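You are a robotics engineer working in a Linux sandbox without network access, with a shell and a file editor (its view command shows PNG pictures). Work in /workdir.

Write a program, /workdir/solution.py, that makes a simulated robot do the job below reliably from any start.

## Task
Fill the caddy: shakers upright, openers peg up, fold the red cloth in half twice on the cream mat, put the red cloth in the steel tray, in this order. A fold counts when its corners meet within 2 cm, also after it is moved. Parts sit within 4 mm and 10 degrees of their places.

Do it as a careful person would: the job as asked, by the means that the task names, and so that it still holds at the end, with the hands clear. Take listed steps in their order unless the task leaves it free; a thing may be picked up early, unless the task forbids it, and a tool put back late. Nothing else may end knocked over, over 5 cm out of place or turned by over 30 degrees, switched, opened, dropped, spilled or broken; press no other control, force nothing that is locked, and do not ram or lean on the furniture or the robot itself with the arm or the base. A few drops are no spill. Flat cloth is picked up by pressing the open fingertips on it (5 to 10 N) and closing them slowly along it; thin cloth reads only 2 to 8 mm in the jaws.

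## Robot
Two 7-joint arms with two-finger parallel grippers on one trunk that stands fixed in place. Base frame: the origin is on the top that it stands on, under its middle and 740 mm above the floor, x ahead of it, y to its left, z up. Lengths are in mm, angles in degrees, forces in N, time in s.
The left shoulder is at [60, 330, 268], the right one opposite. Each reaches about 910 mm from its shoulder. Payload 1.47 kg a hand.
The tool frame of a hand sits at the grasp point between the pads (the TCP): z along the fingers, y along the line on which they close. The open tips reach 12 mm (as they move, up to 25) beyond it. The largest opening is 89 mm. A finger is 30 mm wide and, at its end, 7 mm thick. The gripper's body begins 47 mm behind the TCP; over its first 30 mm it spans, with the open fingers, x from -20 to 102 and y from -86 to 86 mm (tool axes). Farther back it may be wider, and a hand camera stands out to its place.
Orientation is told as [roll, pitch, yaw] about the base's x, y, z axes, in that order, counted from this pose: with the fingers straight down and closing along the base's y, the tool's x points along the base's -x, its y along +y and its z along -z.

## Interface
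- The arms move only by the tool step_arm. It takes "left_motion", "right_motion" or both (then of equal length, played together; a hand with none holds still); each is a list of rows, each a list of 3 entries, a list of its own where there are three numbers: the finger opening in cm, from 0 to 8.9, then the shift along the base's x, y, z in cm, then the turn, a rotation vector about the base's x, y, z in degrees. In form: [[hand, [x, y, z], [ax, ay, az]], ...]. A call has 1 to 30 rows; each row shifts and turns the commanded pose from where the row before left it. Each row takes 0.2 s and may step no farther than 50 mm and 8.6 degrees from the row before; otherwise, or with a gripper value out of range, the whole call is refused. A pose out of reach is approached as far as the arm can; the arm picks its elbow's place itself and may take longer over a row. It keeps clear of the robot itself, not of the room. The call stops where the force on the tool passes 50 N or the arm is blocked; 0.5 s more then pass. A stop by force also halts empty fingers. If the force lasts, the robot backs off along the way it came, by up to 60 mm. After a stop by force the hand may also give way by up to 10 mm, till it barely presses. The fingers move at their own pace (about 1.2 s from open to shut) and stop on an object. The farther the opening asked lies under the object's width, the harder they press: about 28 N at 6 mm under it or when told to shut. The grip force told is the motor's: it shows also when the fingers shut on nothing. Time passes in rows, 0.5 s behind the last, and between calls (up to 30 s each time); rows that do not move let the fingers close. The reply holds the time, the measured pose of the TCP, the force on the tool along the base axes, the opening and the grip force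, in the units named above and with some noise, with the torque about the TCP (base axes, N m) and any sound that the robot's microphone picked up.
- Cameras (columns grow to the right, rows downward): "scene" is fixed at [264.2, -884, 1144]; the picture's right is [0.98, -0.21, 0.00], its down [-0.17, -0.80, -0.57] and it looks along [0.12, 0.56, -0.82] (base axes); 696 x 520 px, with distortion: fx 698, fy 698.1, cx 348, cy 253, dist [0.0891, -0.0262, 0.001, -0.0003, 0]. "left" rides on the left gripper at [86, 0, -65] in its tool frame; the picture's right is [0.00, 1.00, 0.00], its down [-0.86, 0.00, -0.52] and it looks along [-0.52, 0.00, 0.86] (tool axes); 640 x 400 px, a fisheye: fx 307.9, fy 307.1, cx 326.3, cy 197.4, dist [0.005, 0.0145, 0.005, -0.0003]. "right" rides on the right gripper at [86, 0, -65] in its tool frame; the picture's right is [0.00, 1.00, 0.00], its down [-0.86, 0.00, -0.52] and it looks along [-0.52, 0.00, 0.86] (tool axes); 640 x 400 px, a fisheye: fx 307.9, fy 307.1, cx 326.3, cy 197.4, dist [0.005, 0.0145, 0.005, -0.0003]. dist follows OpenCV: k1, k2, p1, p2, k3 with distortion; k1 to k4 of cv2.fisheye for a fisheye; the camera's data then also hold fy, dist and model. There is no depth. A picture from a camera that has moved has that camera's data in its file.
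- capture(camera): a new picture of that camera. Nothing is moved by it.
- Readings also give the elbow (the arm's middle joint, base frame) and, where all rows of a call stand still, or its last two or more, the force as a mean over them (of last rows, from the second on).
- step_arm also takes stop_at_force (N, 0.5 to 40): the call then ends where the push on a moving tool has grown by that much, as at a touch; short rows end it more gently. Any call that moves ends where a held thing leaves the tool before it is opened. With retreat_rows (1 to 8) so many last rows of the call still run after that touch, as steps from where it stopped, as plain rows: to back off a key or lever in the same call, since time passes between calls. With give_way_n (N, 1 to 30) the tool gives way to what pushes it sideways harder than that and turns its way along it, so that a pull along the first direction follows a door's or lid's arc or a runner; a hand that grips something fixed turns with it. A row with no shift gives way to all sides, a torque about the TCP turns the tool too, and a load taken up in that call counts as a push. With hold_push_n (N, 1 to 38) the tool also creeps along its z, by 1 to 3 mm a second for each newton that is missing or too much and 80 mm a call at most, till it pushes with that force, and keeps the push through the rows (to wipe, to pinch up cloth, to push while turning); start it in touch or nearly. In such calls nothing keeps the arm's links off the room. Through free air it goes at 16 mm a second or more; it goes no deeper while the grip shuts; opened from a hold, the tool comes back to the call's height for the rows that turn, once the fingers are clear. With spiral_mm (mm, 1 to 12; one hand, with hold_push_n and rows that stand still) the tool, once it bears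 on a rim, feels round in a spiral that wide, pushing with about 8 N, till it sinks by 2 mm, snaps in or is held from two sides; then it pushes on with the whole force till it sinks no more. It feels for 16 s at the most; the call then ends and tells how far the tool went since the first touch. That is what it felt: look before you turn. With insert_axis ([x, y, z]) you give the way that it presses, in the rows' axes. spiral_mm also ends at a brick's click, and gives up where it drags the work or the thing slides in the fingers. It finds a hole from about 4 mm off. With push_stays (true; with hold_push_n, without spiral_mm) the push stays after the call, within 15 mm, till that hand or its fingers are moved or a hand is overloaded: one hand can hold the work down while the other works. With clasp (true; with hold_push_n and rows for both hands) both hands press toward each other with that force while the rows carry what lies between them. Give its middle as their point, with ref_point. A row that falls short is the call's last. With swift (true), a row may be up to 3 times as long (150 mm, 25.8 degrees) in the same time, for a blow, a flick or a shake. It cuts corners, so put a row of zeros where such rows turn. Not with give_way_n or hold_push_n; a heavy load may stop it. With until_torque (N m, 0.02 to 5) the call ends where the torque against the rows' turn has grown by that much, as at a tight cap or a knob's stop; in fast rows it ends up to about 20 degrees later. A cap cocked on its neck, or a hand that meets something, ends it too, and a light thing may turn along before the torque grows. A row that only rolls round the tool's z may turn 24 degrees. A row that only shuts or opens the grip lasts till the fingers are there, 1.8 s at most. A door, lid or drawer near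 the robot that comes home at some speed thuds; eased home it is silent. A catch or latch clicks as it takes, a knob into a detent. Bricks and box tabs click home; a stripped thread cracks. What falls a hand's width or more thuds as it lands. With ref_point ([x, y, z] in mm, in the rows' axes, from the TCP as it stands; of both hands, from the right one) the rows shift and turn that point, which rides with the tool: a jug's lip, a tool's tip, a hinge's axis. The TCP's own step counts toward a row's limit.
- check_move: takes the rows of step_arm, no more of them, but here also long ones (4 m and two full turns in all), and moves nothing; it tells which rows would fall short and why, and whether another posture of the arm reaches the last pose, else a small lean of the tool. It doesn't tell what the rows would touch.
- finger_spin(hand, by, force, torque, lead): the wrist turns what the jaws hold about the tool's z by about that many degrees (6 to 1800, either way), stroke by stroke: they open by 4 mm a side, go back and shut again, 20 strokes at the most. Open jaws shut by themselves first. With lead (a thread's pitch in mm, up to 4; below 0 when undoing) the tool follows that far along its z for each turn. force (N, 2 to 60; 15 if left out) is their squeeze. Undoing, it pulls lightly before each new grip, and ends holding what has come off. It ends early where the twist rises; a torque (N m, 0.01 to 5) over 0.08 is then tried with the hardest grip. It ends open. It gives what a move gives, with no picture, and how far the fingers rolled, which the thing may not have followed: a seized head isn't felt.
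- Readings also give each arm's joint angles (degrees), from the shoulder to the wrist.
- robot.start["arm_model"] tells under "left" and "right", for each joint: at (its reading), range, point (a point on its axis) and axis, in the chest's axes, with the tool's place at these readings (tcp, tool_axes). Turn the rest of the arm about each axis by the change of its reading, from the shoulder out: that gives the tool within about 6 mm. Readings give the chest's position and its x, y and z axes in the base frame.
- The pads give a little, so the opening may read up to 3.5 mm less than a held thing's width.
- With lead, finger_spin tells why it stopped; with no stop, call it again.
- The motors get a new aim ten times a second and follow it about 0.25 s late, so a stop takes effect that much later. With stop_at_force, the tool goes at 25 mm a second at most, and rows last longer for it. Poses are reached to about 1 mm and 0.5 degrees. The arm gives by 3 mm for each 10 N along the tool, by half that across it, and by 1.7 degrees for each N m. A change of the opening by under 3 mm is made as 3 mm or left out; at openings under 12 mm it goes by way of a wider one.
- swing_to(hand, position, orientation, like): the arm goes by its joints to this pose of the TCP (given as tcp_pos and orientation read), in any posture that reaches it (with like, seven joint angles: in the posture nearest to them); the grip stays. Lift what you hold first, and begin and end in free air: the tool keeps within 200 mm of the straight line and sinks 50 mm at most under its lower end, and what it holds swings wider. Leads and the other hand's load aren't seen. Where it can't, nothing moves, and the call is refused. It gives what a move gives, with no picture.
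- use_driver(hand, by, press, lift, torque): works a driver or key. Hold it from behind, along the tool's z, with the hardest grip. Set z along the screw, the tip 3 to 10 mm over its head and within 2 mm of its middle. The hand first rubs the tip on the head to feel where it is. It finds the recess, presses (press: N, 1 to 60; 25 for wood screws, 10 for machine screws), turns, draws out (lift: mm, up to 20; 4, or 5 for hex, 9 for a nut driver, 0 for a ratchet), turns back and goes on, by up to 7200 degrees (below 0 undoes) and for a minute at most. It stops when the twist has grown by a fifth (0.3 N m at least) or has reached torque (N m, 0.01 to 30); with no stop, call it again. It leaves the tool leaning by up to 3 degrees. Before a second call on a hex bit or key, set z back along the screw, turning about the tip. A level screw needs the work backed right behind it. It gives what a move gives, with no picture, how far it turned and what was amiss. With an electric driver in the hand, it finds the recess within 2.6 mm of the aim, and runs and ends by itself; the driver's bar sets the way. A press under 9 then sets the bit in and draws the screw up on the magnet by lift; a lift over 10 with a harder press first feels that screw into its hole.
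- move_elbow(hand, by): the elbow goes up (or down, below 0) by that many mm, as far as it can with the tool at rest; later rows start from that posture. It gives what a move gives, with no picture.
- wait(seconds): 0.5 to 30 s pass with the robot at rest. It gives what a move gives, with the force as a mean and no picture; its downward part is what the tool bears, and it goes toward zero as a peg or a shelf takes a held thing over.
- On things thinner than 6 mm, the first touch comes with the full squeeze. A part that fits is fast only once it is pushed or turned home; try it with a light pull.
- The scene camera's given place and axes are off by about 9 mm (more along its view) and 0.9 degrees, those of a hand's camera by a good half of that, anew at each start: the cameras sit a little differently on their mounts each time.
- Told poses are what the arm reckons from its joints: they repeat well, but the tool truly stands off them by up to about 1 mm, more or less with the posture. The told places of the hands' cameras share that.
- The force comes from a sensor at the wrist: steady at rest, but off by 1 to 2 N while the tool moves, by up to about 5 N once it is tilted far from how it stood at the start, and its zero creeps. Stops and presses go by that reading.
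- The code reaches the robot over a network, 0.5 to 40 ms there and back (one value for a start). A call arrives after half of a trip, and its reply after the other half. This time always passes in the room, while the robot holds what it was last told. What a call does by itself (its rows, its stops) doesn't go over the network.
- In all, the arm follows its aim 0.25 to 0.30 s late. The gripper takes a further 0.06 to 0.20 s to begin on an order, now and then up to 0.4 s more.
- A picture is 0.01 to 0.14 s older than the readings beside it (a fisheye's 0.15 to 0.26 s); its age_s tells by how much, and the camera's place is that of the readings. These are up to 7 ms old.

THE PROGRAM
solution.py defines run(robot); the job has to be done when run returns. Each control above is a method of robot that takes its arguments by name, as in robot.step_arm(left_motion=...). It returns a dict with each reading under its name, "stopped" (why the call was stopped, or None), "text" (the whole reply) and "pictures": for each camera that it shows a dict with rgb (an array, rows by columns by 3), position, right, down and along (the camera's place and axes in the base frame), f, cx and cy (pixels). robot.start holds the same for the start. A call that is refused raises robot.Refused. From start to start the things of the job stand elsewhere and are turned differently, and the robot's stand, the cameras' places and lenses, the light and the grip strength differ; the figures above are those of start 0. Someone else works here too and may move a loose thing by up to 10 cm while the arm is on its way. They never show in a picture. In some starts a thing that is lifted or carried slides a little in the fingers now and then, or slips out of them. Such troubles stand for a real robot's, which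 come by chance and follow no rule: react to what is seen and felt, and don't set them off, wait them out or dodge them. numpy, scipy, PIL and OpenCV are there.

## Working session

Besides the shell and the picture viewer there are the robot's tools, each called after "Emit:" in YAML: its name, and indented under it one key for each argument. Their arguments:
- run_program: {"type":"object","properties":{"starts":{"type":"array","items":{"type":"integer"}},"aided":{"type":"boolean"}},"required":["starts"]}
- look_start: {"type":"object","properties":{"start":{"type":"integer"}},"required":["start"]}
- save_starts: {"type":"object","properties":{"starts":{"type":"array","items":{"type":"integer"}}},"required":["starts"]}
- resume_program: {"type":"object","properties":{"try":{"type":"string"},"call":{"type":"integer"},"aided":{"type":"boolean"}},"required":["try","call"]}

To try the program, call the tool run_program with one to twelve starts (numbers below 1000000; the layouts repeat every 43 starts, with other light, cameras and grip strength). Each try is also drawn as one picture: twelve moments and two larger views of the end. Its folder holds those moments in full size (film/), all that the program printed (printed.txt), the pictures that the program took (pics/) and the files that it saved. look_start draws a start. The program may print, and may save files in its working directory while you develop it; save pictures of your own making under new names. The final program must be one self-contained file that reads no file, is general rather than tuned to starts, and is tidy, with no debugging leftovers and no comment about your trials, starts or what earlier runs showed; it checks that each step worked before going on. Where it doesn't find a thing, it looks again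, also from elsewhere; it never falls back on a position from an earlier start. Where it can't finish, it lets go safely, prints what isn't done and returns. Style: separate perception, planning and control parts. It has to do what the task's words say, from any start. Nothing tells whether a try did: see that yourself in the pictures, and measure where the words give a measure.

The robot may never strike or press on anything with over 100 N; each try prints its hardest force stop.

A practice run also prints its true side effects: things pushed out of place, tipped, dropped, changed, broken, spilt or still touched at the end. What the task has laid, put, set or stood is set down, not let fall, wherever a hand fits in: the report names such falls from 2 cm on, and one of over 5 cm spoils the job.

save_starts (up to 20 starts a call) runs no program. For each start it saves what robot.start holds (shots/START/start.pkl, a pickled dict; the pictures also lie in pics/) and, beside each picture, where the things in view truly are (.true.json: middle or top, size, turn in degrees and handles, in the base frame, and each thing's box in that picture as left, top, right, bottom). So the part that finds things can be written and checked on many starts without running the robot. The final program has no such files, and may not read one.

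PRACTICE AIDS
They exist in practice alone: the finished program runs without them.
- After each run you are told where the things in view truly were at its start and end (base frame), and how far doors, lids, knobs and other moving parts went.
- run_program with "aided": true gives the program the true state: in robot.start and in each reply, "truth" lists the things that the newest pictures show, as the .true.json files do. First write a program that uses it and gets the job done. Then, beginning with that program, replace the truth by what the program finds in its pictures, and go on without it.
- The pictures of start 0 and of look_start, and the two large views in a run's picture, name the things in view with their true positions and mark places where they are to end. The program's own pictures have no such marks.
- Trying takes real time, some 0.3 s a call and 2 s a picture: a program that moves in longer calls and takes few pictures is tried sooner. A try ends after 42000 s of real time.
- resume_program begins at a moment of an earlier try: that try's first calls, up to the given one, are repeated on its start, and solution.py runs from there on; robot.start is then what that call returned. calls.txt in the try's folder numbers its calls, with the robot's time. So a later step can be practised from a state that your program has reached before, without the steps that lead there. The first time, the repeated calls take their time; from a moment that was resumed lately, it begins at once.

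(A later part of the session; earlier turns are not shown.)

View /workdir/view/a.png

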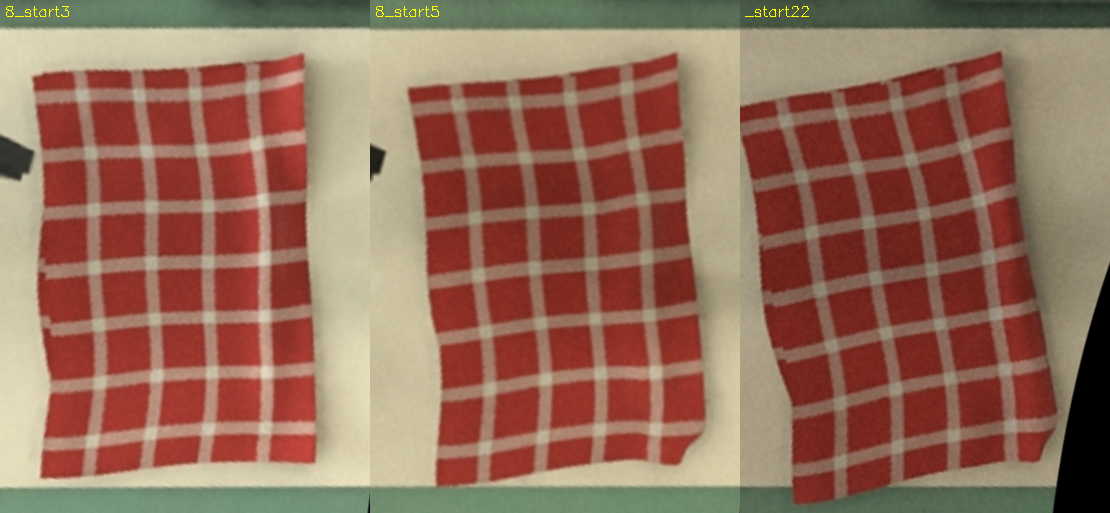

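```bash
cd /workdir; wc -l src/*.py dev/*.py; cat dev/build.sh; cat src/37_fold.py
```

```text
    19 src/00_head.py
    65 src/02_geometry.py
   112 src/05_things.py
   170 src/20_camera.py
   356 src/25_find.py
   235 src/30_arm.py
   203 src/35_plan.py
   262 src/37_fold.py
   136 src/40_rig.py
   130 src/50_scout.py
   186 src/60_caddy.py
   169 src/70_cloth.py
     2 dev/_var.py
    17 dev/data.py
   104 dev/e10.py
    95 dev/e5.py
   100 dev/e6.py
   106 dev/e7.py
   108 dev/e8.py
   108 dev/e9.py
    39 dev/mock.py
     9 dev/r1.py
    39 dev/r3.py
    42 dev/rig0.py
    34 dev/s1.py
    37 dev/spy.py
     4 dev/var.py
  2887 total
#!/bin/bash
# build.sh run-file : dev build
cd /workdir; cat $(ls src/*.py | grep -v 90_) "$@" dev/spy.py > solution.py; python3 -c "import ast;ast.parse(open('solution.py').read())"


# ---------------------------------------------------------------- planning: the cloth

SIDES = ("right", "left")
READY = 180.0            # height of the TCP at which a hand gets ready
CLOTH_HOVER = 120.0
LET_GO = 25.0            # the opening at which the fingers leave the cloth
ELBOW_LEANS = (0, 15, -15, 30, -30, 45, -45, -55)
PACKET = np.array(CLOTH_SIZE) / 2            # the size of the cloth when folded twice

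# The first fold. Its crease is laid ahead of the mat's middle and a little to the left, which
# leaves some bare mat on the right for the fingers that begin the second fold.
CREASE_PLACES = (120.0, 90.0, 150.0, 180.0, 60.0)
CREASE_ASIDE = 10.0
CREASE_INSETS = {"right": 15.0, "left": 28.0}    # of the pinches, from the ends of the line that halves the cloth
CREASE_LEADS = {"right": -1.5, "left": 4.0}      # and ahead of that line
RIDGE = 20.0             # height of the ridge that the fingers draw up
DRAG = 35.0              # how far the cloth is drawn along the mat, to pull its lower half taut

# The second fold.
HEM_PLACES = {"right": 26.0, "left": 171.0}      # of the pinches, from the hem's open end
HEM_LEANS = {"right": ((0, 0), (12, 0)), "left": ((0, 0), (12, 12), (14, 22))}   # apart and back, where room is short
HEM_HELD = 33.0          # how much of the hem the fingers take in
HEM_DRIFT = 3.0          # how far the hem slides toward its closed end on being pinched
PAT = (7.0, 5.0, 5.0)
LEFT = (-18.0, 45.0)
PAT1 = (26.0, 20.0, 0.0)

# The way into the tray.
CORNER_HELD = 42.0
TRAIL = 140.0            # how far behind the fingers the towed packet pivots
TOW_WAY = ((-72.0, 20.0), (-60.0, -87.0))        # of the fingers, in the tray's axes
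TOW_HEIGHT = 35.0
RIM_HEIGHT = 70.0        # of the fingers over the tray's rim, so that what hangs from them clears it


@dataclass(frozen=True)
class Pinch:
    """How the fingers take up the cloth. At an edge, one of them stands `depth` inside it while
    the other, on which the hand leans, sweeps in from outside."""
    opening: float
    force: float
    depth: float = 0.0
    lean: float = 0.0


CREASE_PINCH = Pinch(48.0, 7.0)
HEM_PINCH = Pinch(48.0, 6.0, 36.0, 4.0)
CORNER_PINCH = Pinch(50.0, 5.0, 42.0, 8.0)


@dataclass(frozen=True)
class Stroke:
    """What one hand does with the cloth."""
    start: Pose                  # with the open fingertips just over the cloth
    sweep: np.ndarray            # the direction toward the finger that stands still, or zeros
    lift: np.ndarray             # the first shift with the cloth in the fingers
    carry: list
    lay: list
    leave: list                  # out of the cloth, and up
    ready: Pose = None
    joints: np.ndarray = None    # the posture at `ready`

    def aimed(self, shift):
        """The stroke with the place where it lays the cloth shifted."""
        return replace(self, lay=[pose.moved(shift) for pose in self.lay], leave=[pose.moved(shift) for pose in self.leave])


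def tips_at(place, height, yaw, lean=np.zeros(3)):
    """The pose with the shut fingertips at a height over a place. The wrist leans along `lean`,
    a level vector in degrees."""
    turn = Rotation.from_rotvec(np.cross(UP, lean), degrees=True) * Rotation.from_euler("z", yaw, degrees=True)
    roll, tilt, turned = turn.as_euler("xyz", degrees=True)
    return Pose(place, yaw + wrap(turned - yaw), tilt, roll).carrying(UP * tip_reach(0), level(place, height))


def edge_start(edge, course, yaw, pinch, height, lean=np.zeros(3)):
    """The pose from which the fingers sweep an edge inward along a course."""
    ahead = heading(course)
    return tips_at(edge + ahead * (pinch.depth - pinch.opening / 2), height, yaw, lean - ahead * pinch.lean)


def crease_strokes(side, cloth, goal):
    """Strokes for the first fold. Both hands pinch up the line that halves the cloth and lift it until
    the halves hang side by side. Then they lay it down at the goal, so flatly that the hems trail."""
    right, left = cloth.corners[:2].mean(axis=0), cloth.corners[2:].mean(axis=0)
    line, outward = Placed((right + left) / 2, bearing(left - right) - 90), 1 if side == "left" else -1
    across, hang = outward * (np.linalg.norm(left - right) / 2 - CREASE_INSETS[side]), PACKET[0] - RIDGE
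    for turn in (-90 * outward, 90 * outward):
        def tips(axes, ahead, height, lean=0.0):
            return tips_at(axes.at(CREASE_LEADS[side] + ahead, across), height, axes.angle + turn, heading(axes.angle) * lean)

        yield Stroke(tips(line, 0, CLOTH_TOP + 4), np.zeros(3), UP * 32, carry=[tips(goal, -DRAG - hang - 50, hang + 40)],
                     lay=[tips(goal, 20 - DRAG - hang, hang - 5), tips(goal, -DRAG - 0.55 * hang, 0.84 * hang),
                          tips(goal, -DRAG - RIDGE, 22, 15), tips(goal, 0, 14, 15)],
                     leave=[tips(goal, *PAT1), tips(goal, PAT1[0], CLOTH_HOVER)])


def hem_strokes(side, cloth):
    """Strokes for the second fold. Both hands sweep up the hem on the right and bring it over in an
    arc to the hem on the left. There they open, and one finger of each brushes it flat."""
    near, far, _, opposite = cloth.corners
    course, width = bearing(opposite - near), np.linalg.norm(opposite - near)
    ahead, inward, radius = heading(course), unit(far - near), 0.89 * (PACKET[1] - 30)
    edge, yaw = near + inward * HEM_PLACES[side], course + (90 if side == "left" else -90)
    for spread, back in HEM_LEANS[side]:
        def tips(along, height, lean, aside=0.0):
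            lean = ahead * (lean - back * along / width) - heading(yaw) * spread * min(height / 80, 1)
            return tips_at(edge + ahead * along - inward * (HEM_DRIFT + aside), height, yaw, lean)

        arc = [tips(width / 2 - radius * np.cos(np.radians(angle)), 8 + radius * np.sin(np.radians(angle)), max(angle - 60, 0) / 5)
               for angle in (35, 60, 90, 115, 135)]
        past, height, aside = (PAT[0], 18, PAT[1]) if side == "right" else (*LEFT, 0)
        yield Stroke(edge_start(edge, course, yaw, HEM_PINCH, 11.0), ahead, ahead * 6 + UP * 27, arc,
                     lay=[tips(width - HEM_HELD - 8, 34, 15), tips(width - HEM_HELD, 15, 15)],
                     leave=[tips(width + past, height, 0, aside), tips(width + past, CLOTH_HOVER, 0, aside)])


def packet_of(cloth):
    """The pivot of the twice folded cloth, with the course from there to its closed corner."""
    diagonal = Placed(cloth.corners[1], bearing(cloth.corners[1] - cloth.corners[3]))
    return replace(diagonal, middle=diagonal.at(-CORNER_HELD - TRAIL))


def trailing(packet, place):
    """The packet after a short pull of the fingers to a place."""
    course = packet.angle + wrap(bearing(place - packet.middle) - packet.angle)
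    return Placed(level(place, 0) - heading(course) * TRAIL, course)


def entering(packet, tray):
    """The stages of the packet while it is drawn over the tray's rim."""
    stages = [packet]
    for goal in TOW_WAY:
        start = stages[-1].at(TRAIL)
        if (count := int((tray.local(start)[1] - goal[1]) / 30)) > 0:
            for place in np.linspace(start, tray.at(*goal), count + 1)[1:]:
                stages.append(trailing(stages[-1], place))
    return stages


def overhang(packet, tray):
    """How far the towed packet reaches over the tray's sides; below zero where it lies inside."""
    square = Placed(packet.at(TRAIL + CORNER_HELD - np.linalg.norm(PACKET) / 2), packet.angle + bearing(PACKET))
    return (abs(tray.local(square.corners(PACKET))) - np.array(TRAY_SIZE) / 2).max()


def berthing(packet, tray):
    """The stages of the packet while it is swung about its pivot, to lie as well inside the tray as it can."""
    places = Grid(tray.at(65, -45), (70, 70), 3.0, tray.angle).points.reshape(-1, 3)
    ends = [trailing(packet, place) for place in places if np.linalg.norm((place - packet.middle)[:2]) >= TRAIL]
    end = min(ends or [packet], key=lambda end: overhang(end, tray))
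    return [Placed(*stage) for stage in zip(np.linspace(packet.middle, end.middle, 5), np.linspace(packet.angle, end.angle, 5))]


def towing(arm, packet, height, beyond=0.0):
    """The pose that holds the packet by its closed corner. Far out, the wrist leans back, for more
    reach and to keep the camera off the wall."""
    place = packet.at(TRAIL + beyond)
    back = level(arm.shoulder - place, 0)
    lean = np.interp(np.linalg.norm(back), (500, 600, 700, 800), (0, 16, 22, 38))
    return tips_at(place, height, packet.angle - 80, unit(back) * lean)


def berthed(stroke, arm, packet, tray):
    """The stroke with an end that lays the packet into the tray."""
    stages = berthing(packet, tray)
    return replace(stroke, lay=[*(towing(arm, stage, TOW_HEIGHT) for stage in stages), towing(arm, stages[-1], 26.0, 3.0)],
                   leave=[towing(arm, stages[-1], 50.0, 9.0), towing(arm, stages[-1], CLOTH_HOVER, -30.0)])


def tow_stroke(arm, cloth, tray):
    """The stroke that draws the packet into the tray by its closed corner, where no layer can stay behind."""
    stages = entering(packet_of(cloth), tray)
    start = edge_start(cloth.corners[1], stages[0].angle + 180, stages[0].angle - 90, CORNER_PINCH, 19.0)
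    before_rim = [tray.local(stage.at(TRAIL))[1] - TRAY_SIZE[1] / 2 for stage in stages]
    heights = np.interp(before_rim, (-120, -50, 45, 105), (TOW_HEIGHT, RIM_HEIGHT, RIM_HEIGHT, TOW_HEIGHT + 10))
    stroke = Stroke(start, -heading(stages[0].angle), UP * 20, [towing(arm, *step) for step in zip(stages, heights)], [], [])
    return berthed(stroke, arm, stages[-1], tray)


def postures_along(arm, joints, poses):
    """The poses and the postures halfway along and at the end of each leg, or None if the arm does not get through."""
    way, path = [], []
    for start, goal in zip(poses, poses[1:]):
        halfway = start.towards(goal, 0.5)
        for steps in (straight(start, halfway), straight(halfway, goal)):
            if len(followed := arm.follow(joints, steps)) < len(steps):
                return None
            joints = followed[-1]
            way, path = [*way, steps[-1]], [*path, joints]
    return way, path


def rehearse(arm, room, stroke, elbow_lean, aside):
    """The stroke with a pose to get ready in, its cost and the balls that cover the arm along it;
    None if the arm cannot do it with its elbow leaning so."""
    start, joints = stroke.start, arm.leaning(stroke.start, elbow_lean)
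    if joints is None or arm.slack(joints) < 4:
        return None
    ready = Pose(level(start.point + aside, READY), start.yaw + arm.sense * (joints[6] - np.clip(joints[6], -100, 100)))
    back = postures_along(arm, joints, [start, start.at_height(CLOTH_HOVER), ready])
    on = back and postures_along(arm, joints, [start, *stroke.carry, *stroke.lay, *stroke.leave])
    if on is None:
        return None
    way, path = back[0][::-1] + on[0], np.array(back[1][::-1] + on[1])
    if abs(path[0, 2]) > 90:     # the same postures with the shoulder's joints the other way round, as the arm arrives
        path[:, :3] = path[:, :3] * (1, -1, 1) + np.copysign(180, path[0, 2]) * np.array([1, 0, -1])
    slack, gap = arm.slack(path).min(), clearances(arm, room, way, path, LET_GO).min()
    if slack < 4 or gap < 4:
        return None
    cost = abs(elbow_lean) / 30 + max(15 - slack, 0) / 4 + max(12 - abs(path[:, 5]).min(), 0) / 4
    return replace(stroke, ready=arm.wound(ready, path[0]), joints=path[0]), cost, arm_balls(arm, way, path, LET_GO)


def apart(balls, others):
    gaps = np.linalg.norm(balls[:, :, None, :3] - others[:, None, :, :3], axis=-1)
    return (gaps - balls[:, :, None, 3] - others[:, None, :, 3]).min()


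def plan_hands(arms, room, strokes_for):
    """The best pair of strokes in which the arms keep clear of each other, and its cost; None if
    there is none. strokes_for(side) gives the strokes that a hand may use, the preferred one first."""
    choices = []
    for side, turn in zip(SIDES, (-90, 90)):
        aside = heading(room.mat.angle + turn) * 60
        choices.append([(found[0], found[1] + rank, found[2]) for rank, stroke in enumerate(strokes_for(side))
                        for lean in ELBOW_LEANS if (found := rehearse(arms[side], room, stroke, lean, aside))])
        if not choices[-1]:
            return None, np.inf
    best, least = None, np.inf
    for (right, right_cost, right_balls), (left, left_cost, left_balls) in itertools.product(*choices):
        if right_cost + left_cost < least and (gap := apart(right_balls, left_balls)) > -5:
            if (cost := right_cost + left_cost + max(10 - gap, 0) / 4) < least:
                best, least = {"right": right, "left": left}, cost
    return best, least


def plan_second_fold(arms, room, cloth):
    return plan_hands(arms, room, lambda side: hem_strokes(side, cloth))


def plan_first_fold(arms, room, cloth):
    """The strokes of a first fold that leaves room for the second, or None; and the middle of the cloth after it."""
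    best, least = (None, cloth.middle), np.inf
    for place in CREASE_PLACES:
        goal = replace(room.mat, middle=room.mat.at(place, CREASE_ASIDE))
        halved = Cloth(replace(goal, middle=goal.at(RIDGE - PACKET[0] / 2)).corners((PACKET[0], CLOTH_SIZE[1])))
        strokes, cost = plan_hands(arms, room, lambda side: crease_strokes(side, cloth, goal))
        if cost < least and (cost := cost + plan_second_fold(arms, room, halved)[1]) < least:
            best, least = (strokes, halved.middle), cost
        if least < 4.5:
            break
    return best


def plan_tow(arm, room, cloth):
    """The stroke of the right hand that brings the packet into the tray, or None."""
    stroke = tow_stroke(arm, cloth, room.tray)
    choices = [rehearse(arm, replace(room, tray=None), stroke, lean, np.zeros(3)) for lean in ELBOW_LEANS]
    return min(filter(None, choices), key=lambda choice: choice[1], default=[None])[0]
```

```bash
cd /workdir; cat src/70_cloth.py; cat dev/r3.py; cat dev/r1.py; cat dev/spy.py
```

```text
# ---------------------------------------------------------------- control: the cloth

@dataclass(frozen=True)
class Shape:
    """How the cloth lies after so many folds, and how it is best looked at."""
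    size: tuple
    height: float
    distance: float
    turn: float          # of the hand, from the mat's long side


SHAPES = (Shape(CLOTH_SIZE, CLOTH_TOP, 410.0, 90.0), Shape((PACKET[0], CLOTH_SIZE[1]), 8.0, 350.0, 0.0),
          Shape(tuple(PACKET), 11.0, 300.0, 90.0))
TWO_LAYERS = 4.0         # the least that the jaws read with a ridge of both layers in them


class ClothFolder:
    """Folds the cloth twice with both hands and draws it into the tray with the right one."""

    def __init__(self, rig, scout):
        self.rig, self.scout, self.room = rig, scout, scout.room
        self.cloth = None
        self.strokes = {}                      # of the hands that are at the cloth
        self.near = scout.room.mat.middle      # where the cloth is expected

    def measure(self, folds):
        """Looks at the cloth, which is expected to be folded so many times."""
        shape, angle = SHAPES[folds], self.room.mat.angle
        near = level(self.near, shape.height)
        pictures = [self.scout.look_at(near, shape.distance, angle + shape.turn + np.array([0, 180, -15, 15, 165, 195]), (12,))]
        round_about = Placed(near, angle).corners(np.array(shape.size) * 0.7)
        self.cloth = self.scout.search(pictures, lambda seen: find_cloth(seen, near, angle), "the cloth", round_about)
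        self.near = self.cloth.middle
        print("  cloth", len(pictures), self.room.mat.local(self.cloth.corners).round(1).tolist(), self.cloth.sides.round(1).tolist())
        return pictures

    def repeat(self, step, folds, done, what):
        """Tries a step on the cloth, which has so many folds, until done() tells that it worked."""
        for _ in range(4):
            try:
                step()
            except Failure as failure:
                print(f"! Trying again, because {failure}.")
                self.let_go()
            self.withdraw()
            self.measure(min(folds + 1, 2))
            if done():
                return
            if not self.cloth.measures(SHAPES[folds].size, 35):
                raise Failure(f"{what}: it lies askew")
        raise Failure(what)

    def fold_twice(self):
        self.measure(0)
        self.repeat(self.first_fold, 0, lambda: self.cloth.measures(SHAPES[1].size, 20), "the cloth did not fold in half")
        self.repeat(self.second_fold, 1, lambda: self.cloth.measures(SHAPES[2].size, 20), "the cloth did not fold again")

    def put_in_tray(self):
        self.repeat(self.tow, 2, self.in_tray, "the cloth did not get into the tray")

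    def in_tray(self):
        return (abs(self.room.tray.local(self.cloth.corners)) < np.array(TRAY_SIZE) / 2 + 5).all()

    def move(self, strokes, path_of, step, still=0):
        self.rig.move({side: path_of(stroke) for side, stroke in strokes.items()}, step=step, still=still)

    def take(self, strokes, pinch, corners):
        """Brings the hands over the cloth, finds some of its corners again, pinches it and lifts it a little."""
        rig = self.rig
        if strokes is None:
            raise Failure("the hands cannot get at the cloth")
        for side, stroke in strokes.items():
            rig.travel(side, self.room, stroke.ready, stroke.joints, pinch.opening + 10)
        self.strokes = strokes
        self.move(strokes, lambda stroke: [stroke.start.at_height(CLOTH_HOVER), stroke.start.moved(UP * 40)], 45.0, still=1)
        shift = cloth_shift(self.scout.look(), self.cloth, corners)
        print("  shift", None if shift is None else shift.round(1))
        if shift is None or np.linalg.norm(shift) > 14:
            raise Failure("the cloth has moved")
        rig.move({side: [stroke.start.moved(shift)] for side, stroke in strokes.items()}, pinch.opening, step=14.0)
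        self.note("pre")
        rig.pinch({side: stroke.sweep for side, stroke in strokes.items()}, pinch.force)
        rig.nudge({side: stroke.lift for side, stroke in strokes.items()}, 3)
        self.note("lift")
        if min(rig.width(side) for side in strokes) < 1.0:
            self.put_back(strokes)
            raise Failure("the fingers did not catch the cloth")

    def put_back(self, strokes):
        """Spreads what was just pinched up out again."""
        self.rig.nudge({side: UP * 4 - stroke.lift - stroke.sweep * 6 for side, stroke in strokes.items()}, 3)
        self.rig.move({side: [stroke.start.moved(UP * 3)] for side, stroke in strokes.items()}, 60.0, step=5.0, still=2)

    def lay(self, strokes, patting=()):
        """Lays the cloth down, lets it go, perhaps pats it flat, and lifts the hands."""
        self.move(strokes, lambda stroke: stroke.lay, 20.0)
        self.note("laid")
        self.rig.grip(strokes, LET_GO)
        self.move(strokes, lambda stroke: stroke.leave[:1], 14.0)
        if patting:
            self.note("open")
            self.rig.press(patting, PAT[2])
            self.note("pat")
        self.move(strokes, lambda stroke: stroke.leave[1:], 35.0)

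    def let_go(self):
        """Lowers what the hands may hold, opens them and lifts them clear."""
        rig = self.rig
        if holding := [side for side in SIDES if rig.opening[side] == 0]:
            rig.move({side: [rig.pose(side).at_height(45.0)] for side in holding}, step=15.0)
            rig.grip(holding, LET_GO)
        if low := [side for side in SIDES if rig.pose(side).point[2] < CLOTH_HOVER]:
            rig.nudge({side: UP * (CLOTH_HOVER + 25 - rig.pose(side).point[2]) for side in low}, 5)

    def withdraw(self):
        """Takes the hands back to where they got ready, with their elbows upright, and parks the left one."""
        rig, strokes, self.strokes = self.rig, self.strokes, {}
        if any(abs(stroke.joints[2]) > 10 or side == "left" for side, stroke in strokes.items()):
            self.move(strokes, lambda stroke: [stroke.start.at_height(CLOTH_HOVER + 25), stroke.ready], 49.0)
            for side, stroke in strokes.items():
                rig.settle(side, rig.arms[side].postures([stroke.ready])[0][0])
        if np.linalg.norm(rig.pose("left").point - PARK.point) > 20:
            (posture,), _ = rig.arms["left"].postures([PARK])
            rig.travel("left", self.room, rig.arms["left"].wound(PARK, posture), posture)

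    def first_fold(self):
        strokes, middle = plan_first_fold(self.rig.arms, self.room, self.cloth)
        self.take(strokes, CREASE_PINCH, (0, 1))
        self.near = middle
        self.move(strokes, lambda stroke: stroke.carry, 28.0, still=2)
        self.note("top")
        self.lay(strokes, SIDES if PAT1[1] < 30 else ())

    def second_fold(self):
        strokes, _ = plan_second_fold(self.rig.arms, self.room, self.cloth)
        self.take(strokes, HEM_PINCH, (0,))
        if self.rig.width("right") < TWO_LAYERS:
            self.put_back(strokes)
            raise Failure("the fingers caught one layer only")
        self.near = (self.cloth.middle + self.cloth.corners[2:].mean(axis=0)) / 2
        self.move(strokes, lambda stroke: stroke.carry, 28.0, still=1)
        shift = cloth_shift(self.scout.look(), self.cloth, (3,))
        self.note("top", shift=shift)
        self.lay({side: stroke.aimed(0.0 if shift is None else shift) for side, stroke in strokes.items()}, ["right"])

    def find_tray(self):
        room = self.room
        pictures = [self.scout.look_at(level(room.tray.middle, 0), 380.0)]
        room.tray = self.scout.search(pictures, lambda seen: find_sheet(seen, ["steel"], TRAY_SIZE, TRAY_RIM - 2), "the tray")

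    def tow(self):
        """Draws the packet over the tray's rim, sees by its stripes how it then lies and swings it into place."""
        arm, tray = self.rig.arms["right"], self.room.tray
        stroke = plan_tow(arm, self.room, self.cloth)
        self.take(stroke and {"right": stroke}, CORNER_PINCH, (1,))
        self.near = tray.middle
        self.rig.move({"right": stroke.carry}, step=40.0, still=1)
        packet = entering(packet_of(self.cloth), tray)[-1]
        stripes = stripes_angle(self.scout.look(), level(packet.at(TRAIL / 2), 15.0), packet.angle + bearing(PACKET))
        self.note("tow", packet=packet, stripes=stripes)
        if stripes is not None:
            held = Placed(packet.at(TRAIL), stripes - bearing(PACKET))
            packet = replace(held, middle=held.at(-TRAIL))
        self.lay({"right": berthed(stroke, arm, packet, tray)})

    def note(self, tag, **values):
        pass


class DevFolder(ClothFolder):
    S=[]
    def truth(self):
        t=[t for t in SPY.truth if t['name']=='red cloth']
        return t[0] if t else None
    def record(self,tag,**values):
        room,rig=self.room,self.rig; t=self.truth(); e=dict(tag=tag,n=SPY.n,w=[rig.width(s) for s in SIDES],tips=[room.mat.local(rig.pose(s).to_base(UP*25)) for s in SIDES],poses=[vars(rig.pose(s)) for s in SIDES],time=rig.state['time'],
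            mat=vars(room.mat),tray=vars(room.tray),seen_cloth=self.cloth and self.cloth.corners,**{k:(vars(v) if isinstance(v,Placed) else v) for k,v in values.items()})
        if t:
            o=np.array(t['own_corners'],float); e.update(c=room.mat.local(o),z=o[:,2],t=t,hull=room.mat.local(np.array(t['corners'],float)))
            print('  TRUE',tag,np.c_[e['c'],e['z']].round().astype(int).tolist(),'top',t['top_z'])
        self.S.append(e); pickle.dump(dict(v=VARIANT,S=self.S),open('stages.pkl','wb'))
    def measure(self,folds):
        r=super().measure(folds); self.record(f'm{folds}'); return r
    def note(self,tag,**values):
        second=any(e['tag']=='m1' for e in self.S)
        if tag in('lift','laid','pat') and second: self.scout.shoot()
        if tag in('lift','top','laid','pat') and second and not any(e['tag']=='m2' for e in self.S): self.rig.robot.capture(camera='left')
        self.record(tag,**values)
SCENE=True
def run(robot):
    global VARIANT
    VARIANT=v=VAR.get(tuple(robot.start['left_tcp_pos']),{}); print(v)
    for k,x in v.items():
        if k=='ir': HEM_PLACES['right']=x
        elif k=='il': HEM_PLACES['left']=x
        elif k=='hem': globals()['HEM_PINCH']=Pinch(*x)
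        elif k=='corner': globals()['CORNER_PINCH']=Pinch(x[0]+8,x[2],x[0],x[1])
        elif k!='start': assert k in globals(); globals()[k]=x
    rig = Rig(robot); scout = Scout(rig)
    def parts(pictures):
        scout.room.caddy=find_caddy(pictures); scout.room.loose=tuple(p for kind in (SALT,MINT,SPICE) for p in find_parts(pictures,kind,scout.room.floor)[:1])
    scout.find_parts=parts
    scout.survey()
    pickle.dump((scout.mount, scout.table), open('mount.pkl','wb'))
    f=DevFolder(rig,scout); f.fold_twice(); f.put_in_tray()
    print('Done', rig.state['time'])


def run(robot):
    rig = Rig(robot); scout = Scout(rig)
    scout.survey()
    print(scout.room, scout.mount.round(2))
    pickle.dump((scout.mount, scout.table), open('mount.pkl','wb'))
    CaddyFiller(rig, scout).fill()
    print('Done caddy', rig.state['time'])


import sys, time, pickle, traceback
class Spy:
    """Development only: logs every call and keeps the truth away from the program."""
    def __init__(s, robot):
        s._r=robot; s.start=robot.start; s.Refused=robot.Refused; s.n=0; s.truth=robot.start.get('truth') or []; s.log=[]; s.last=robot.start
    def __getattr__(s, name):
        f=getattr(s._r,name)
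        def call(**kw):
            t=time.time(); s.n+=1
            opts={k:(np.round(v,2).tolist() if isinstance(v,(list,float)) else v) for k,v in kw.items() if not k.endswith('_motion')}
            try: r=f(**kw)
            except s.Refused as e:
                print(f'#{s.n} {name} REFUSED {e}'); raise
            s.log.append((s.n,name,kw,{k:v for k,v in r.items() if k!='pictures'}))
            if name=='capture':
                s.truth=r.get('truth') or s.truth; print(f'#{s.n} capture {kw["camera"]}')
                for t in r.get('truth') or []:
                    if t['name']=='red cloth' and SHOW_CLOTH: print('   CLOTH',np.array(t['own_corners']).astype(int).tolist(),'top',t['top_z'])
            elif name=='check_move': print(f'#{s.n} check', {k:v for k,v in r.items() if k not in('pictures','truth')})
            else:
                s.last=r; hs=[h for h in('left','right') if h+'_motion' in kw or kw.get('hand')==h] or ['right']
                rows=len(kw.get(hs[0]+'_motion',[])); note=[l for l in r['text'].split('\n') if l and not l.startswith(('left_','right_','time','chest','left joints','right joints','stopped'))]
                print(f"#{s.n} [{r['time']:.1f}] {name}{rows or ''} {opts or ''} "+' | '.join(f"{h[0]} p{r[h+'_tcp_pos']} o{r[h+'_orientation']} F{r[h+'_wrist_force']} w{r[h+'_width']} g{r[h+'_finger_force']} j{np.round(r[h+'_joint angles']).astype(int).tolist()}" for h in hs)+f" ({time.time()-t:.0f}s)"+(f" STOP {r['stopped'][:75]}" if r['stopped'] else '')+(f" NOTE {note}" if note else ''))
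            return r
        return call
SHOW_CLOTH=False
_run=run
def run(robot):
    global SPY
    out=sys.stdout; sys.stdout=open('out.txt','w',buffering=1); SPY=Spy(robot)
    try: _run(SPY)
    except BaseException: traceback.print_exc(file=sys.stdout); print("!! "+traceback.format_exc().strip().split("\n")[-1])
    finally:
        pickle.dump(SPY.log,open('log.pkl','wb')); sys.stdout.close(); sys.stdout=out
        print(''.join(l for l in open('out.txt') if l.startswith(('Done','Not done','!')))[:500])
```

```bash
cd /workdir; cat src/00_head.py src/02_geometry.py src/05_things.py src/40_rig.py src/50_scout.py
```

```text
"""Fill the caddy, fold the red cloth twice on the mat and put it in the tray.

Lengths are in mm, angles in degrees, forces in N; places are in the base frame.
"""
import itertools
from dataclasses import dataclass, replace
from functools import cached_property

import cv2
import numpy as np
from scipy import ndimage
from scipy.optimize import least_squares, minimize
from scipy.spatial.transform import Rotation

UP = np.array([0.0, 0.0, 1.0])


class Failure(Exception):
    """A step of the job did not work."""


# ---------------------------------------------------------------- geometry

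def heading(angle):
    """Level unit vector at an angle from the base's x."""
    return np.array([np.cos(np.radians(angle)), np.sin(np.radians(angle)), 0.0])


def bearing(vector):
    return np.degrees(np.arctan2(vector[1], vector[0]))


def unit(vector):
    return vector / np.linalg.norm(vector, axis=-1, keepdims=True)


def level(point, z):
    """The point moved to height z."""
    return np.array([point[0], point[1], z], float)


def ring(middle, radius, count):
    return middle + radius * np.array([heading(360 * k / count) for k in range(count)])


def wrap(angle):
    return (angle + 180.0) % 360.0 - 180.0


@dataclass(frozen=True)
class Pose:
    """A pose of the tool. With a positive tilt the camera's side of the hand is raised."""
    point: np.ndarray
    yaw: float
    tilt: float = 0.0
    roll: float = 0.0

    @property
    def axes(self):
        turn = Rotation.from_euler("xyz", [self.roll, self.tilt, self.yaw], degrees=True)
        return turn.as_matrix() @ np.diag([-1.0, 1.0, -1.0])

    def moved(self, shift):
        return replace(self, point=self.point + shift)

    def at_height(self, z):
        return replace(self, point=level(self.point, z))

    def carrying(self, tool_point, place):
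        """The same orientation, with a point of the tool frame at the given place."""
        return replace(self, point=place - self.axes @ tool_point)

    def to_base(self, tool_points):
        return tool_points @ self.axes.T + self.point

    def to_tool(self, points):
        return (points - self.point) @ self.axes

    def towards(self, other, share):
        ends = [(p.point, p.yaw, p.tilt, p.roll) for p in (self, other)]
        return Pose(*(a + share * (b - a) for a, b in zip(*ends)))

    def turn_to(self, other):
        return Rotation.from_matrix(other.axes @ self.axes.T).as_rotvec(degrees=True)


# ---------------------------------------------------------------- the things of the job

@dataclass(frozen=True)
class Kind:
    """A round part. Its axis runs from its foot to its head: a cap or a peg."""
    name: str
    colours: tuple           # that its body may show
    radius: float
    length: float
    body: float              # length from the foot to the head
    head_radius: float
    head_colour: str


SALT = Kind("salt shaker", ("cream", "steel"), 18.0, 74.0, 62.0, 18.0, "steel")
MINT = Kind("mint shaker", ("mint",), 14.5, 74.0, 62.0, 14.5, "steel")
SPICE = Kind("spice shaker", ("spice",), 23.0, 74.0, 62.0, 23.0, "steel")
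OPENER = Kind("opener", ("orange",), 10.0, 82.0, 55.0, 5.5, "orange")

CAP_HOLES_HEIGHT = 75.0      # of the holes in a shaker's cap, over its foot
CADDY_SIZE = (260.0, 66.0)
CADDY_TOP = 32.0
CADDY_FLOOR = 6.0
# Each hole of the caddy: its part, its place along the caddy and its radius.
HOLES = ((SALT, -100.0, 19.2), (OPENER, -50.0, 11.0), (MINT, -3.0, 15.8),
         (OPENER, 44.0, 11.0), (SPICE, 98.0, 24.2))
MAT_SIZE = (440.0, 326.0)
MAT_TOP = 4.0
TRAY_SIZE = (270.0, 210.0)
TRAY_RIM = 20.0
TRAY_FLOOR = 4.0
CLOTH_SIZE = (383.0, 283.0)
CLOTH_TOP = 5.5


@dataclass(frozen=True)
class Placed:
    """A level thing: its middle and the direction of its long side."""
    middle: np.ndarray
    angle: float

    def at(self, along, across=0.0):
        along, across = np.asarray(along)[..., None], np.asarray(across)[..., None]
        return self.middle + along * heading(self.angle) + across * heading(self.angle + 90)

    def corners(self, size):
        return self.at(*(np.array([[-1, 1, 1, -1], [-1, -1, 1, 1]]) * np.array(size)[:, None] / 2))

    def local(self, points):
        return (points - self.middle) @ np.array([heading(self.angle), heading(self.angle + 90)]).T


@dataclass(frozen=True)
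class Part:
    kind: Kind
    foot: np.ndarray
    axis: np.ndarray

    @property
    def upright(self):
        return self.axis[2] > 0.7

    @property
    def in_caddy(self):
        return self.upright and self.foot[2] == CADDY_FLOOR

    @property
    def middle(self):
        return self.foot + self.axis * self.kind.length / 2

    def circle(self, along, radius, count):
        """Points round the axis, at a distance from the foot."""
        aside = heading(bearing(self.axis) + 90)
        return self.foot + ring(UP * along, radius, count) @ np.array([aside, np.cross(self.axis, aside), self.axis])

    def shifted(self, shift, turn):
        """The part moved, and turned about the upright through its middle."""
        axis = Rotation.from_euler("z", turn, degrees=True).apply(self.axis)
        return Part(self.kind, self.middle + shift - axis * self.kind.length / 2, axis)

    def held_in(self, pose):
        """The part in the tool frame, centred by the jaws."""
        return Part(self.kind, pose.to_tool(self.foot) * (1, 0, 1), unit(self.axis @ pose.axes * (1, 0, 1)))

    def carried_by(self, pose):
        """A part of the tool frame in the base frame."""
        return Part(self.kind, pose.to_base(self.foot), pose.axes @ self.axis)


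def seated(caddy, hole):
    """The part of a hole, as it is to stand there."""
    return Part(HOLES[hole][0], level(caddy.at(HOLES[hole][1]), CADDY_FLOOR), UP)


@dataclass(frozen=True)
class Cloth:
    """The cloth's outline from above. Along the mat, its corners are: near right, far right, far left, near left."""
    corners: np.ndarray

    @property
    def middle(self):
        return self.corners.mean(axis=0)

    @property
    def sides(self):
        """The lengths of its sides, in two pairs of (along the mat, across it)."""
        return np.linalg.norm(np.roll(self.corners, -1, axis=0) - self.corners, axis=1).reshape(2, 2)

    def measures(self, size, tolerance):
        return abs(self.sides - size).max() < tolerance


# ---------------------------------------------------------------- control: the arms

class Rig:
    """The two arms. A path is a list of poses; `paths` holds one of equal length for each hand."""

    def __init__(self, robot):
        self.robot = robot
        self.state = robot.start
        self.arms = {side: Arm(robot.start, side) for side in SIDES}
        self.opening = {side: min(self.width(side), WIDEST) for side in SIDES}

    def joints(self, side):
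        return np.array(self.state[f"{side}_joint angles"], float)

    def width(self, side):
        return self.state[f"{side}_width"]

    def pose(self, side):
        roll, tilt, yaw = self.state[f"{side}_orientation"]
        pose = Pose(np.array(self.state[f"{side}_tcp_pos"], float), yaw, tilt, roll)
        return self.arms[side].wound(pose, self.joints(side))

    def _call(self, control, **arguments):
        try:
            self.state = getattr(self.robot, control)(**arguments)
        except self.robot.Refused as refusal:
            raise Failure(f"a move was refused: {refusal}") from refusal
        return self.state["stopped"]

    def _row(self, side, start=None, goal=None):
        if start is None:
            return [self.opening[side] / 10, [0.0] * 3, [0.0] * 3]
        return [self.opening[side] / 10, ((goal.point - start.point) / 10).tolist(), start.turn_to(goal).tolist()]

    def _rows(self, paths, step):
        rows, poses = {side: [] for side in paths}, {side: self.pose(side) for side in paths}
        for goals in zip(*paths.values()):
            goals = {side: replace(goal, yaw=poses[side].yaw + wrap(goal.yaw - poses[side].yaw))
                     for side, goal in zip(paths, goals)}
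            count = max(row_count(poses[side], goal, np.linalg.norm(goal.point - poses[side].point) / step, 8.5)
                        for side, goal in goals.items())
            for side, goal in goals.items():
                between = [poses[side].towards(goal, k / count) for k in range(count + 1)]
                rows[side] += [self._row(side, *pair) for pair in zip(between, between[1:])]
            poses = goals
        return rows

    def _play(self, rows, **options):
        """Plays rows, 30 a call; tells why they were stopped, if they were."""
        for first in range(0, len(next(iter(rows.values()))), 30):
            motions = {f"{side}_motion": rows[side][first:first + 30] for side in rows}
            if stopped := self._call("step_arm", **motions, **options):
                return stopped
        return None

    def move(self, paths, opening=None, step=49.0, still=0):
        """Moves through the free air and checks that the hands got there."""
        if opening is not None:
            self.opening.update(dict.fromkeys(paths, opening))
        rows = self._rows(paths, step)
        if stopped := self._play({side: rows[side] + [self._row(side)] * still for side in rows}):
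            raise Failure(f"a move was stopped: {stopped}")
        for side, path in paths.items():
            pose = self.pose(side)
            if np.linalg.norm(pose.point - path[-1].point) > 12 or np.linalg.norm(pose.turn_to(path[-1])) > 5:
                raise Failure(f"the {side} hand fell short of its goal")

    def rise(self, side, height):
        pose = self.pose(side)
        if pose.point[2] < height - 5:
            self.move({side: [pose.at_height(height)]}, step=35.0)

    def feel(self, side, path, force, step=5.0):
        """Moves slowly until the hand meets something; tells whether it did."""
        return self._play(self._rows({side: path}, step), stop_at_force=force) is not None

    def nudge(self, shifts, count):
        """Shifts the hands from where they were last told to be, in so many rows."""
        rows = {side: [[self.opening[side] / 10, (shift / count / 10).tolist(), [0.0] * 3]] * count
                for side, shift in shifts.items()}
        if stopped := self._play(rows):
            raise Failure(f"a move was stopped: {stopped}")

    def pinch(self, sweeps, force):
        """Presses the open fingertips down and shuts them slowly. A hand with a sweep's direction
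        goes along it, so that the finger on that side stands still."""
        rows = {}
        for side, sweep in sweeps.items():
            opening = self.opening[side]
            openings = [opening] * 5 + [*np.linspace(opening, 13, 1 + int(np.ceil((opening - 13) / 4)))[1:], 0.0, 0.0]
            shifts = [*(-np.diff(openings[:-2], prepend=opening) / 2), 2.0, 2.0]
            # A row without any shift would last until the fingers are there.
            rows[side] = [[width / 10, ((sweep * shift + UP * 0.01 * (shift > 0)) / 10).tolist(), [0.0] * 3]
                          for width, shift in zip(openings, shifts)]
            self.opening[side] = 0.0
        if stopped := self._play(rows, hold_push_n=force):
            raise Failure(f"a pinch was stopped: {stopped}")
        self.nudge(dict.fromkeys(sweeps, UP * 0.3), 2)

    def press(self, sides, force):
        """Presses the fingertips down for a moment."""
        self._play({side: [self._row(side)] * 6 for side in sides}, hold_push_n=force)

    def grip(self, sides, opening):
        self.opening.update(dict.fromkeys(sides, opening))
        self._play({side: [self._row(side)] for side in sides})

    def swing(self, side, pose, posture):
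        if stopped := self._call("swing_to", hand=side, position=pose.point.tolist(), like=posture.tolist(),
                                 orientation=[float(wrap(angle)) for angle in (pose.roll, pose.tilt, pose.yaw)]):
            raise Failure(f"a move was stopped: {stopped}")

    def settle(self, side, posture):
        """Brings the arm into a posture while the tool stays where it is; in stages, if that is far."""
        pose, joints = self.pose(side), self.joints(side)
        if abs(joints - posture).max() > 10:
            for swing in np.linspace(joints[2], posture[2], 2 + int(abs(joints - posture)[:3].max() / 40))[1:-1]:
                (between,), (slack,) = self.arms[side].postures([pose], swing)
                if slack > 3:
                    self.swing(side, pose, between)
            self.swing(side, pose, posture)

    def travel(self, side, room, goal, posture, opening=None):
        """Goes round everything in the room to a pose, and ends there in the given posture."""
        arm = self.arms[side]
        way = plan_travel(arm, room, self.pose(side), self.joints(side), goal, max(self.opening[side], opening or 0))
        if way is None:
            raise Failure(f"the {side} hand has no clear way")
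        while len(arm.follow(self.joints(side), way)) < len(way) > 4:
            self.settle(side, arm.postures([self.pose(side)])[0][0])
            self.move({side: way[:4]})
            way = way[4:]
        self.move({side: way}, opening, still=1)
        self.settle(side, posture)


# ---------------------------------------------------------------- control: looking

PARK = Pose(np.array([260.0, 330.0, 340.0]), 300.0)          # of the left hand
# The place of the right hand's camera and the hand's yaw for the first views of the table.
OVERVIEWS = (((350.0, -250.0, 420.0), 180.0), ((300.0, -250.0, 400.0), 90.0))
# What it looks at when these do not show everything.
SEARCH_TARGETS = ((450, -330, 0), (200, -230, 0), (300, -480, 0), (420, -30, 0), (200, 50, 0), (550, -180, 0))


class Scout:
    """Looks with the right hand's camera and keeps `room` up to date."""

    def __init__(self, rig):
        self.rig = rig
        self.arm = rig.arms["right"]
        self.room = Room()
        self.mount = np.zeros(6)
        self.table = None

    def shoot(self):
        return self.rig.robot.capture(camera="right")["pictures"]["right"]

    def look(self):
        return Picture(self.shoot(), self.mount, self.table)

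    def look_at(self, target, distance, yaws=range(0, 360, 15), aims=(0, 15)):
        """A picture of the target from the best pose that the hand can get to."""
        rig = self.rig
        (left,) = arm_balls(rig.arms["left"], [rig.pose("left")], rig.joints("left")[None], WIDEST)
        room = replace(self.room, other_arm=left[left[:, 3] > 10] + (0, 0, 0, 10))
        for pose, posture in plan_looks(self.arm, room, target, distance, yaws, aims)[:12]:
            if plan_travel(self.arm, room, rig.pose("right"), rig.joints("right"), pose, rig.opening["right"]) is not None:
                rig.travel("right", room, pose, posture)
                return self.look()
        raise Failure("there is no place to look from")

    def park_left(self):
        start = self.rig.pose("left")
        raised = start.at_height(max(start.point[2], PARK.point[2]))
        self.rig.move({"left": [raised, replace(raised, point=PARK.point, yaw=raised.yaw + 60)]})
        self.rig.swing("left", PARK, self.rig.arms["left"].postures([PARK])[0][0])

    def unwind(self):
        """Turns the right hand away from the end of its wrist's range."""
        start = self.rig.pose("right")
        turn = self.arm.sense * np.clip(self.rig.joints("right")[6], -80, 80)
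        self.rig.move({"right": [replace(start, yaw=start.yaw + turn)]})

    def overviews(self):
        shots = []
        for place, yaw in OVERVIEWS:
            pose = Pose(np.zeros(3), yaw, CAMERA_LEAN).carrying(CAMERA, np.array(place))
            (posture,), _ = self.arm.postures([pose])
            self.rig.travel("right", self.room, self.arm.wound(pose, posture), posture)
            shots.append(self.shoot())
        return shots

    def search(self, pictures, find, what, first_targets=()):
        """What find(pictures) gives, with pictures from elsewhere added until it gives something."""
        for target in (*first_targets, *SEARCH_TARGETS):
            if (found := find(pictures)) is not None:
                return found
            try:
                pictures.append(self.look_at(np.array(target, float), 380.0))
            except Failure as failure:
                print(f"A look was left out: {failure}")
        if (found := find(pictures)) is None:
            raise Failure(f"{what} was not found")
        return found

    def survey(self):
        """Finds the mat, calibrates the camera on the cloth and then finds everything else."""
        self.park_left()
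        self.unwind()
        shots = self.overviews()
        self.table = table_colour(shots)
        pictures = [Picture(shot, self.mount, self.table) for shot in shots]
        self.find_surroundings(pictures)
        middle = self.room.mat.middle
        azimuth = bearing(middle - self.arm.shoulder)
        for distance, turn in ((240.0, 60), (380.0, 150), (240.0, 240)):
            pictures.append(self.look_at(middle, distance, yaws=azimuth + turn + np.array([0, -15, 15, -30, 30])))
        self.mount = calibrate_mount([picture.shot for picture in pictures[-3:]], shots, self.table, middle)
        pictures = [Picture(picture.shot, self.mount, self.table) for picture in pictures]
        self.find_surroundings(pictures)
        self.find_parts(pictures)

    def find_surroundings(self, pictures):
        room = self.room
        room.mat = self.search(pictures, lambda seen: find_sheet(seen, ["cream", "cloth"], MAT_SIZE, MAT_TOP), "the mat")
        room.wall = find_wall(pictures, room.mat)
        room.tray = self.search(pictures, lambda seen: find_sheet(seen, ["steel"], TRAY_SIZE, TRAY_RIM - 2), "the tray")

    def find_parts(self, pictures):
        """Finds the caddy and the parts that are not in it yet."""
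        room = self.room
        room.caddy = self.search(pictures, lambda seen: find_caddy(seen, room.filled), "the caddy")
        wanted = [kind for hole, (kind, _, _) in enumerate(HOLES) if hole not in room.filled]
        loose = []
        for kind in dict.fromkeys(wanted):
            def enough(seen):
                parts = find_parts(seen, kind, room.floor)
                return parts[:wanted.count(kind)] if len(parts) >= wanted.count(kind) else None

            loose += self.search(pictures, enough, f"the {kind.name}")
        room.loose = tuple(loose)

    def check_caddy(self):
        """Looks into the caddy and notes which of its holes are filled."""
        room = self.room
        picture = self.look_at(room.caddy.middle, 270.0, yaws=room.caddy.angle + np.arange(0, 360, 30))
        fitted, share = fit_caddy([picture], room.caddy, room.filled)
        guesses = [fitted] if share > 0.6 else [room.caddy, fitted, find_caddy([picture], room.filled) or fitted]
        room.caddy = max(guesses, key=lambda caddy: len(filled_holes(picture, caddy)))
        room.filled = filled_holes(picture, room.caddy)
        print("  check", round(share, 2), sorted(room.filled))
        return picture

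    def find_parts_anew(self):
        """Looks for the caddy and the parts again, first where the hand is."""
        pictures = []
        try:
            pictures.append(self.look_at(level(self.rig.pose("right").point, 0), 300.0))
        except Failure as failure:
            print(f"A look was left out: {failure}")
        pictures += [Picture(shot, self.mount, self.table) for shot in self.overviews()]
        self.room.caddy = self.search(pictures, lambda seen: find_caddy(seen, self.room.filled), "the caddy")
        self.find_parts([*pictures, self.check_caddy()])
```

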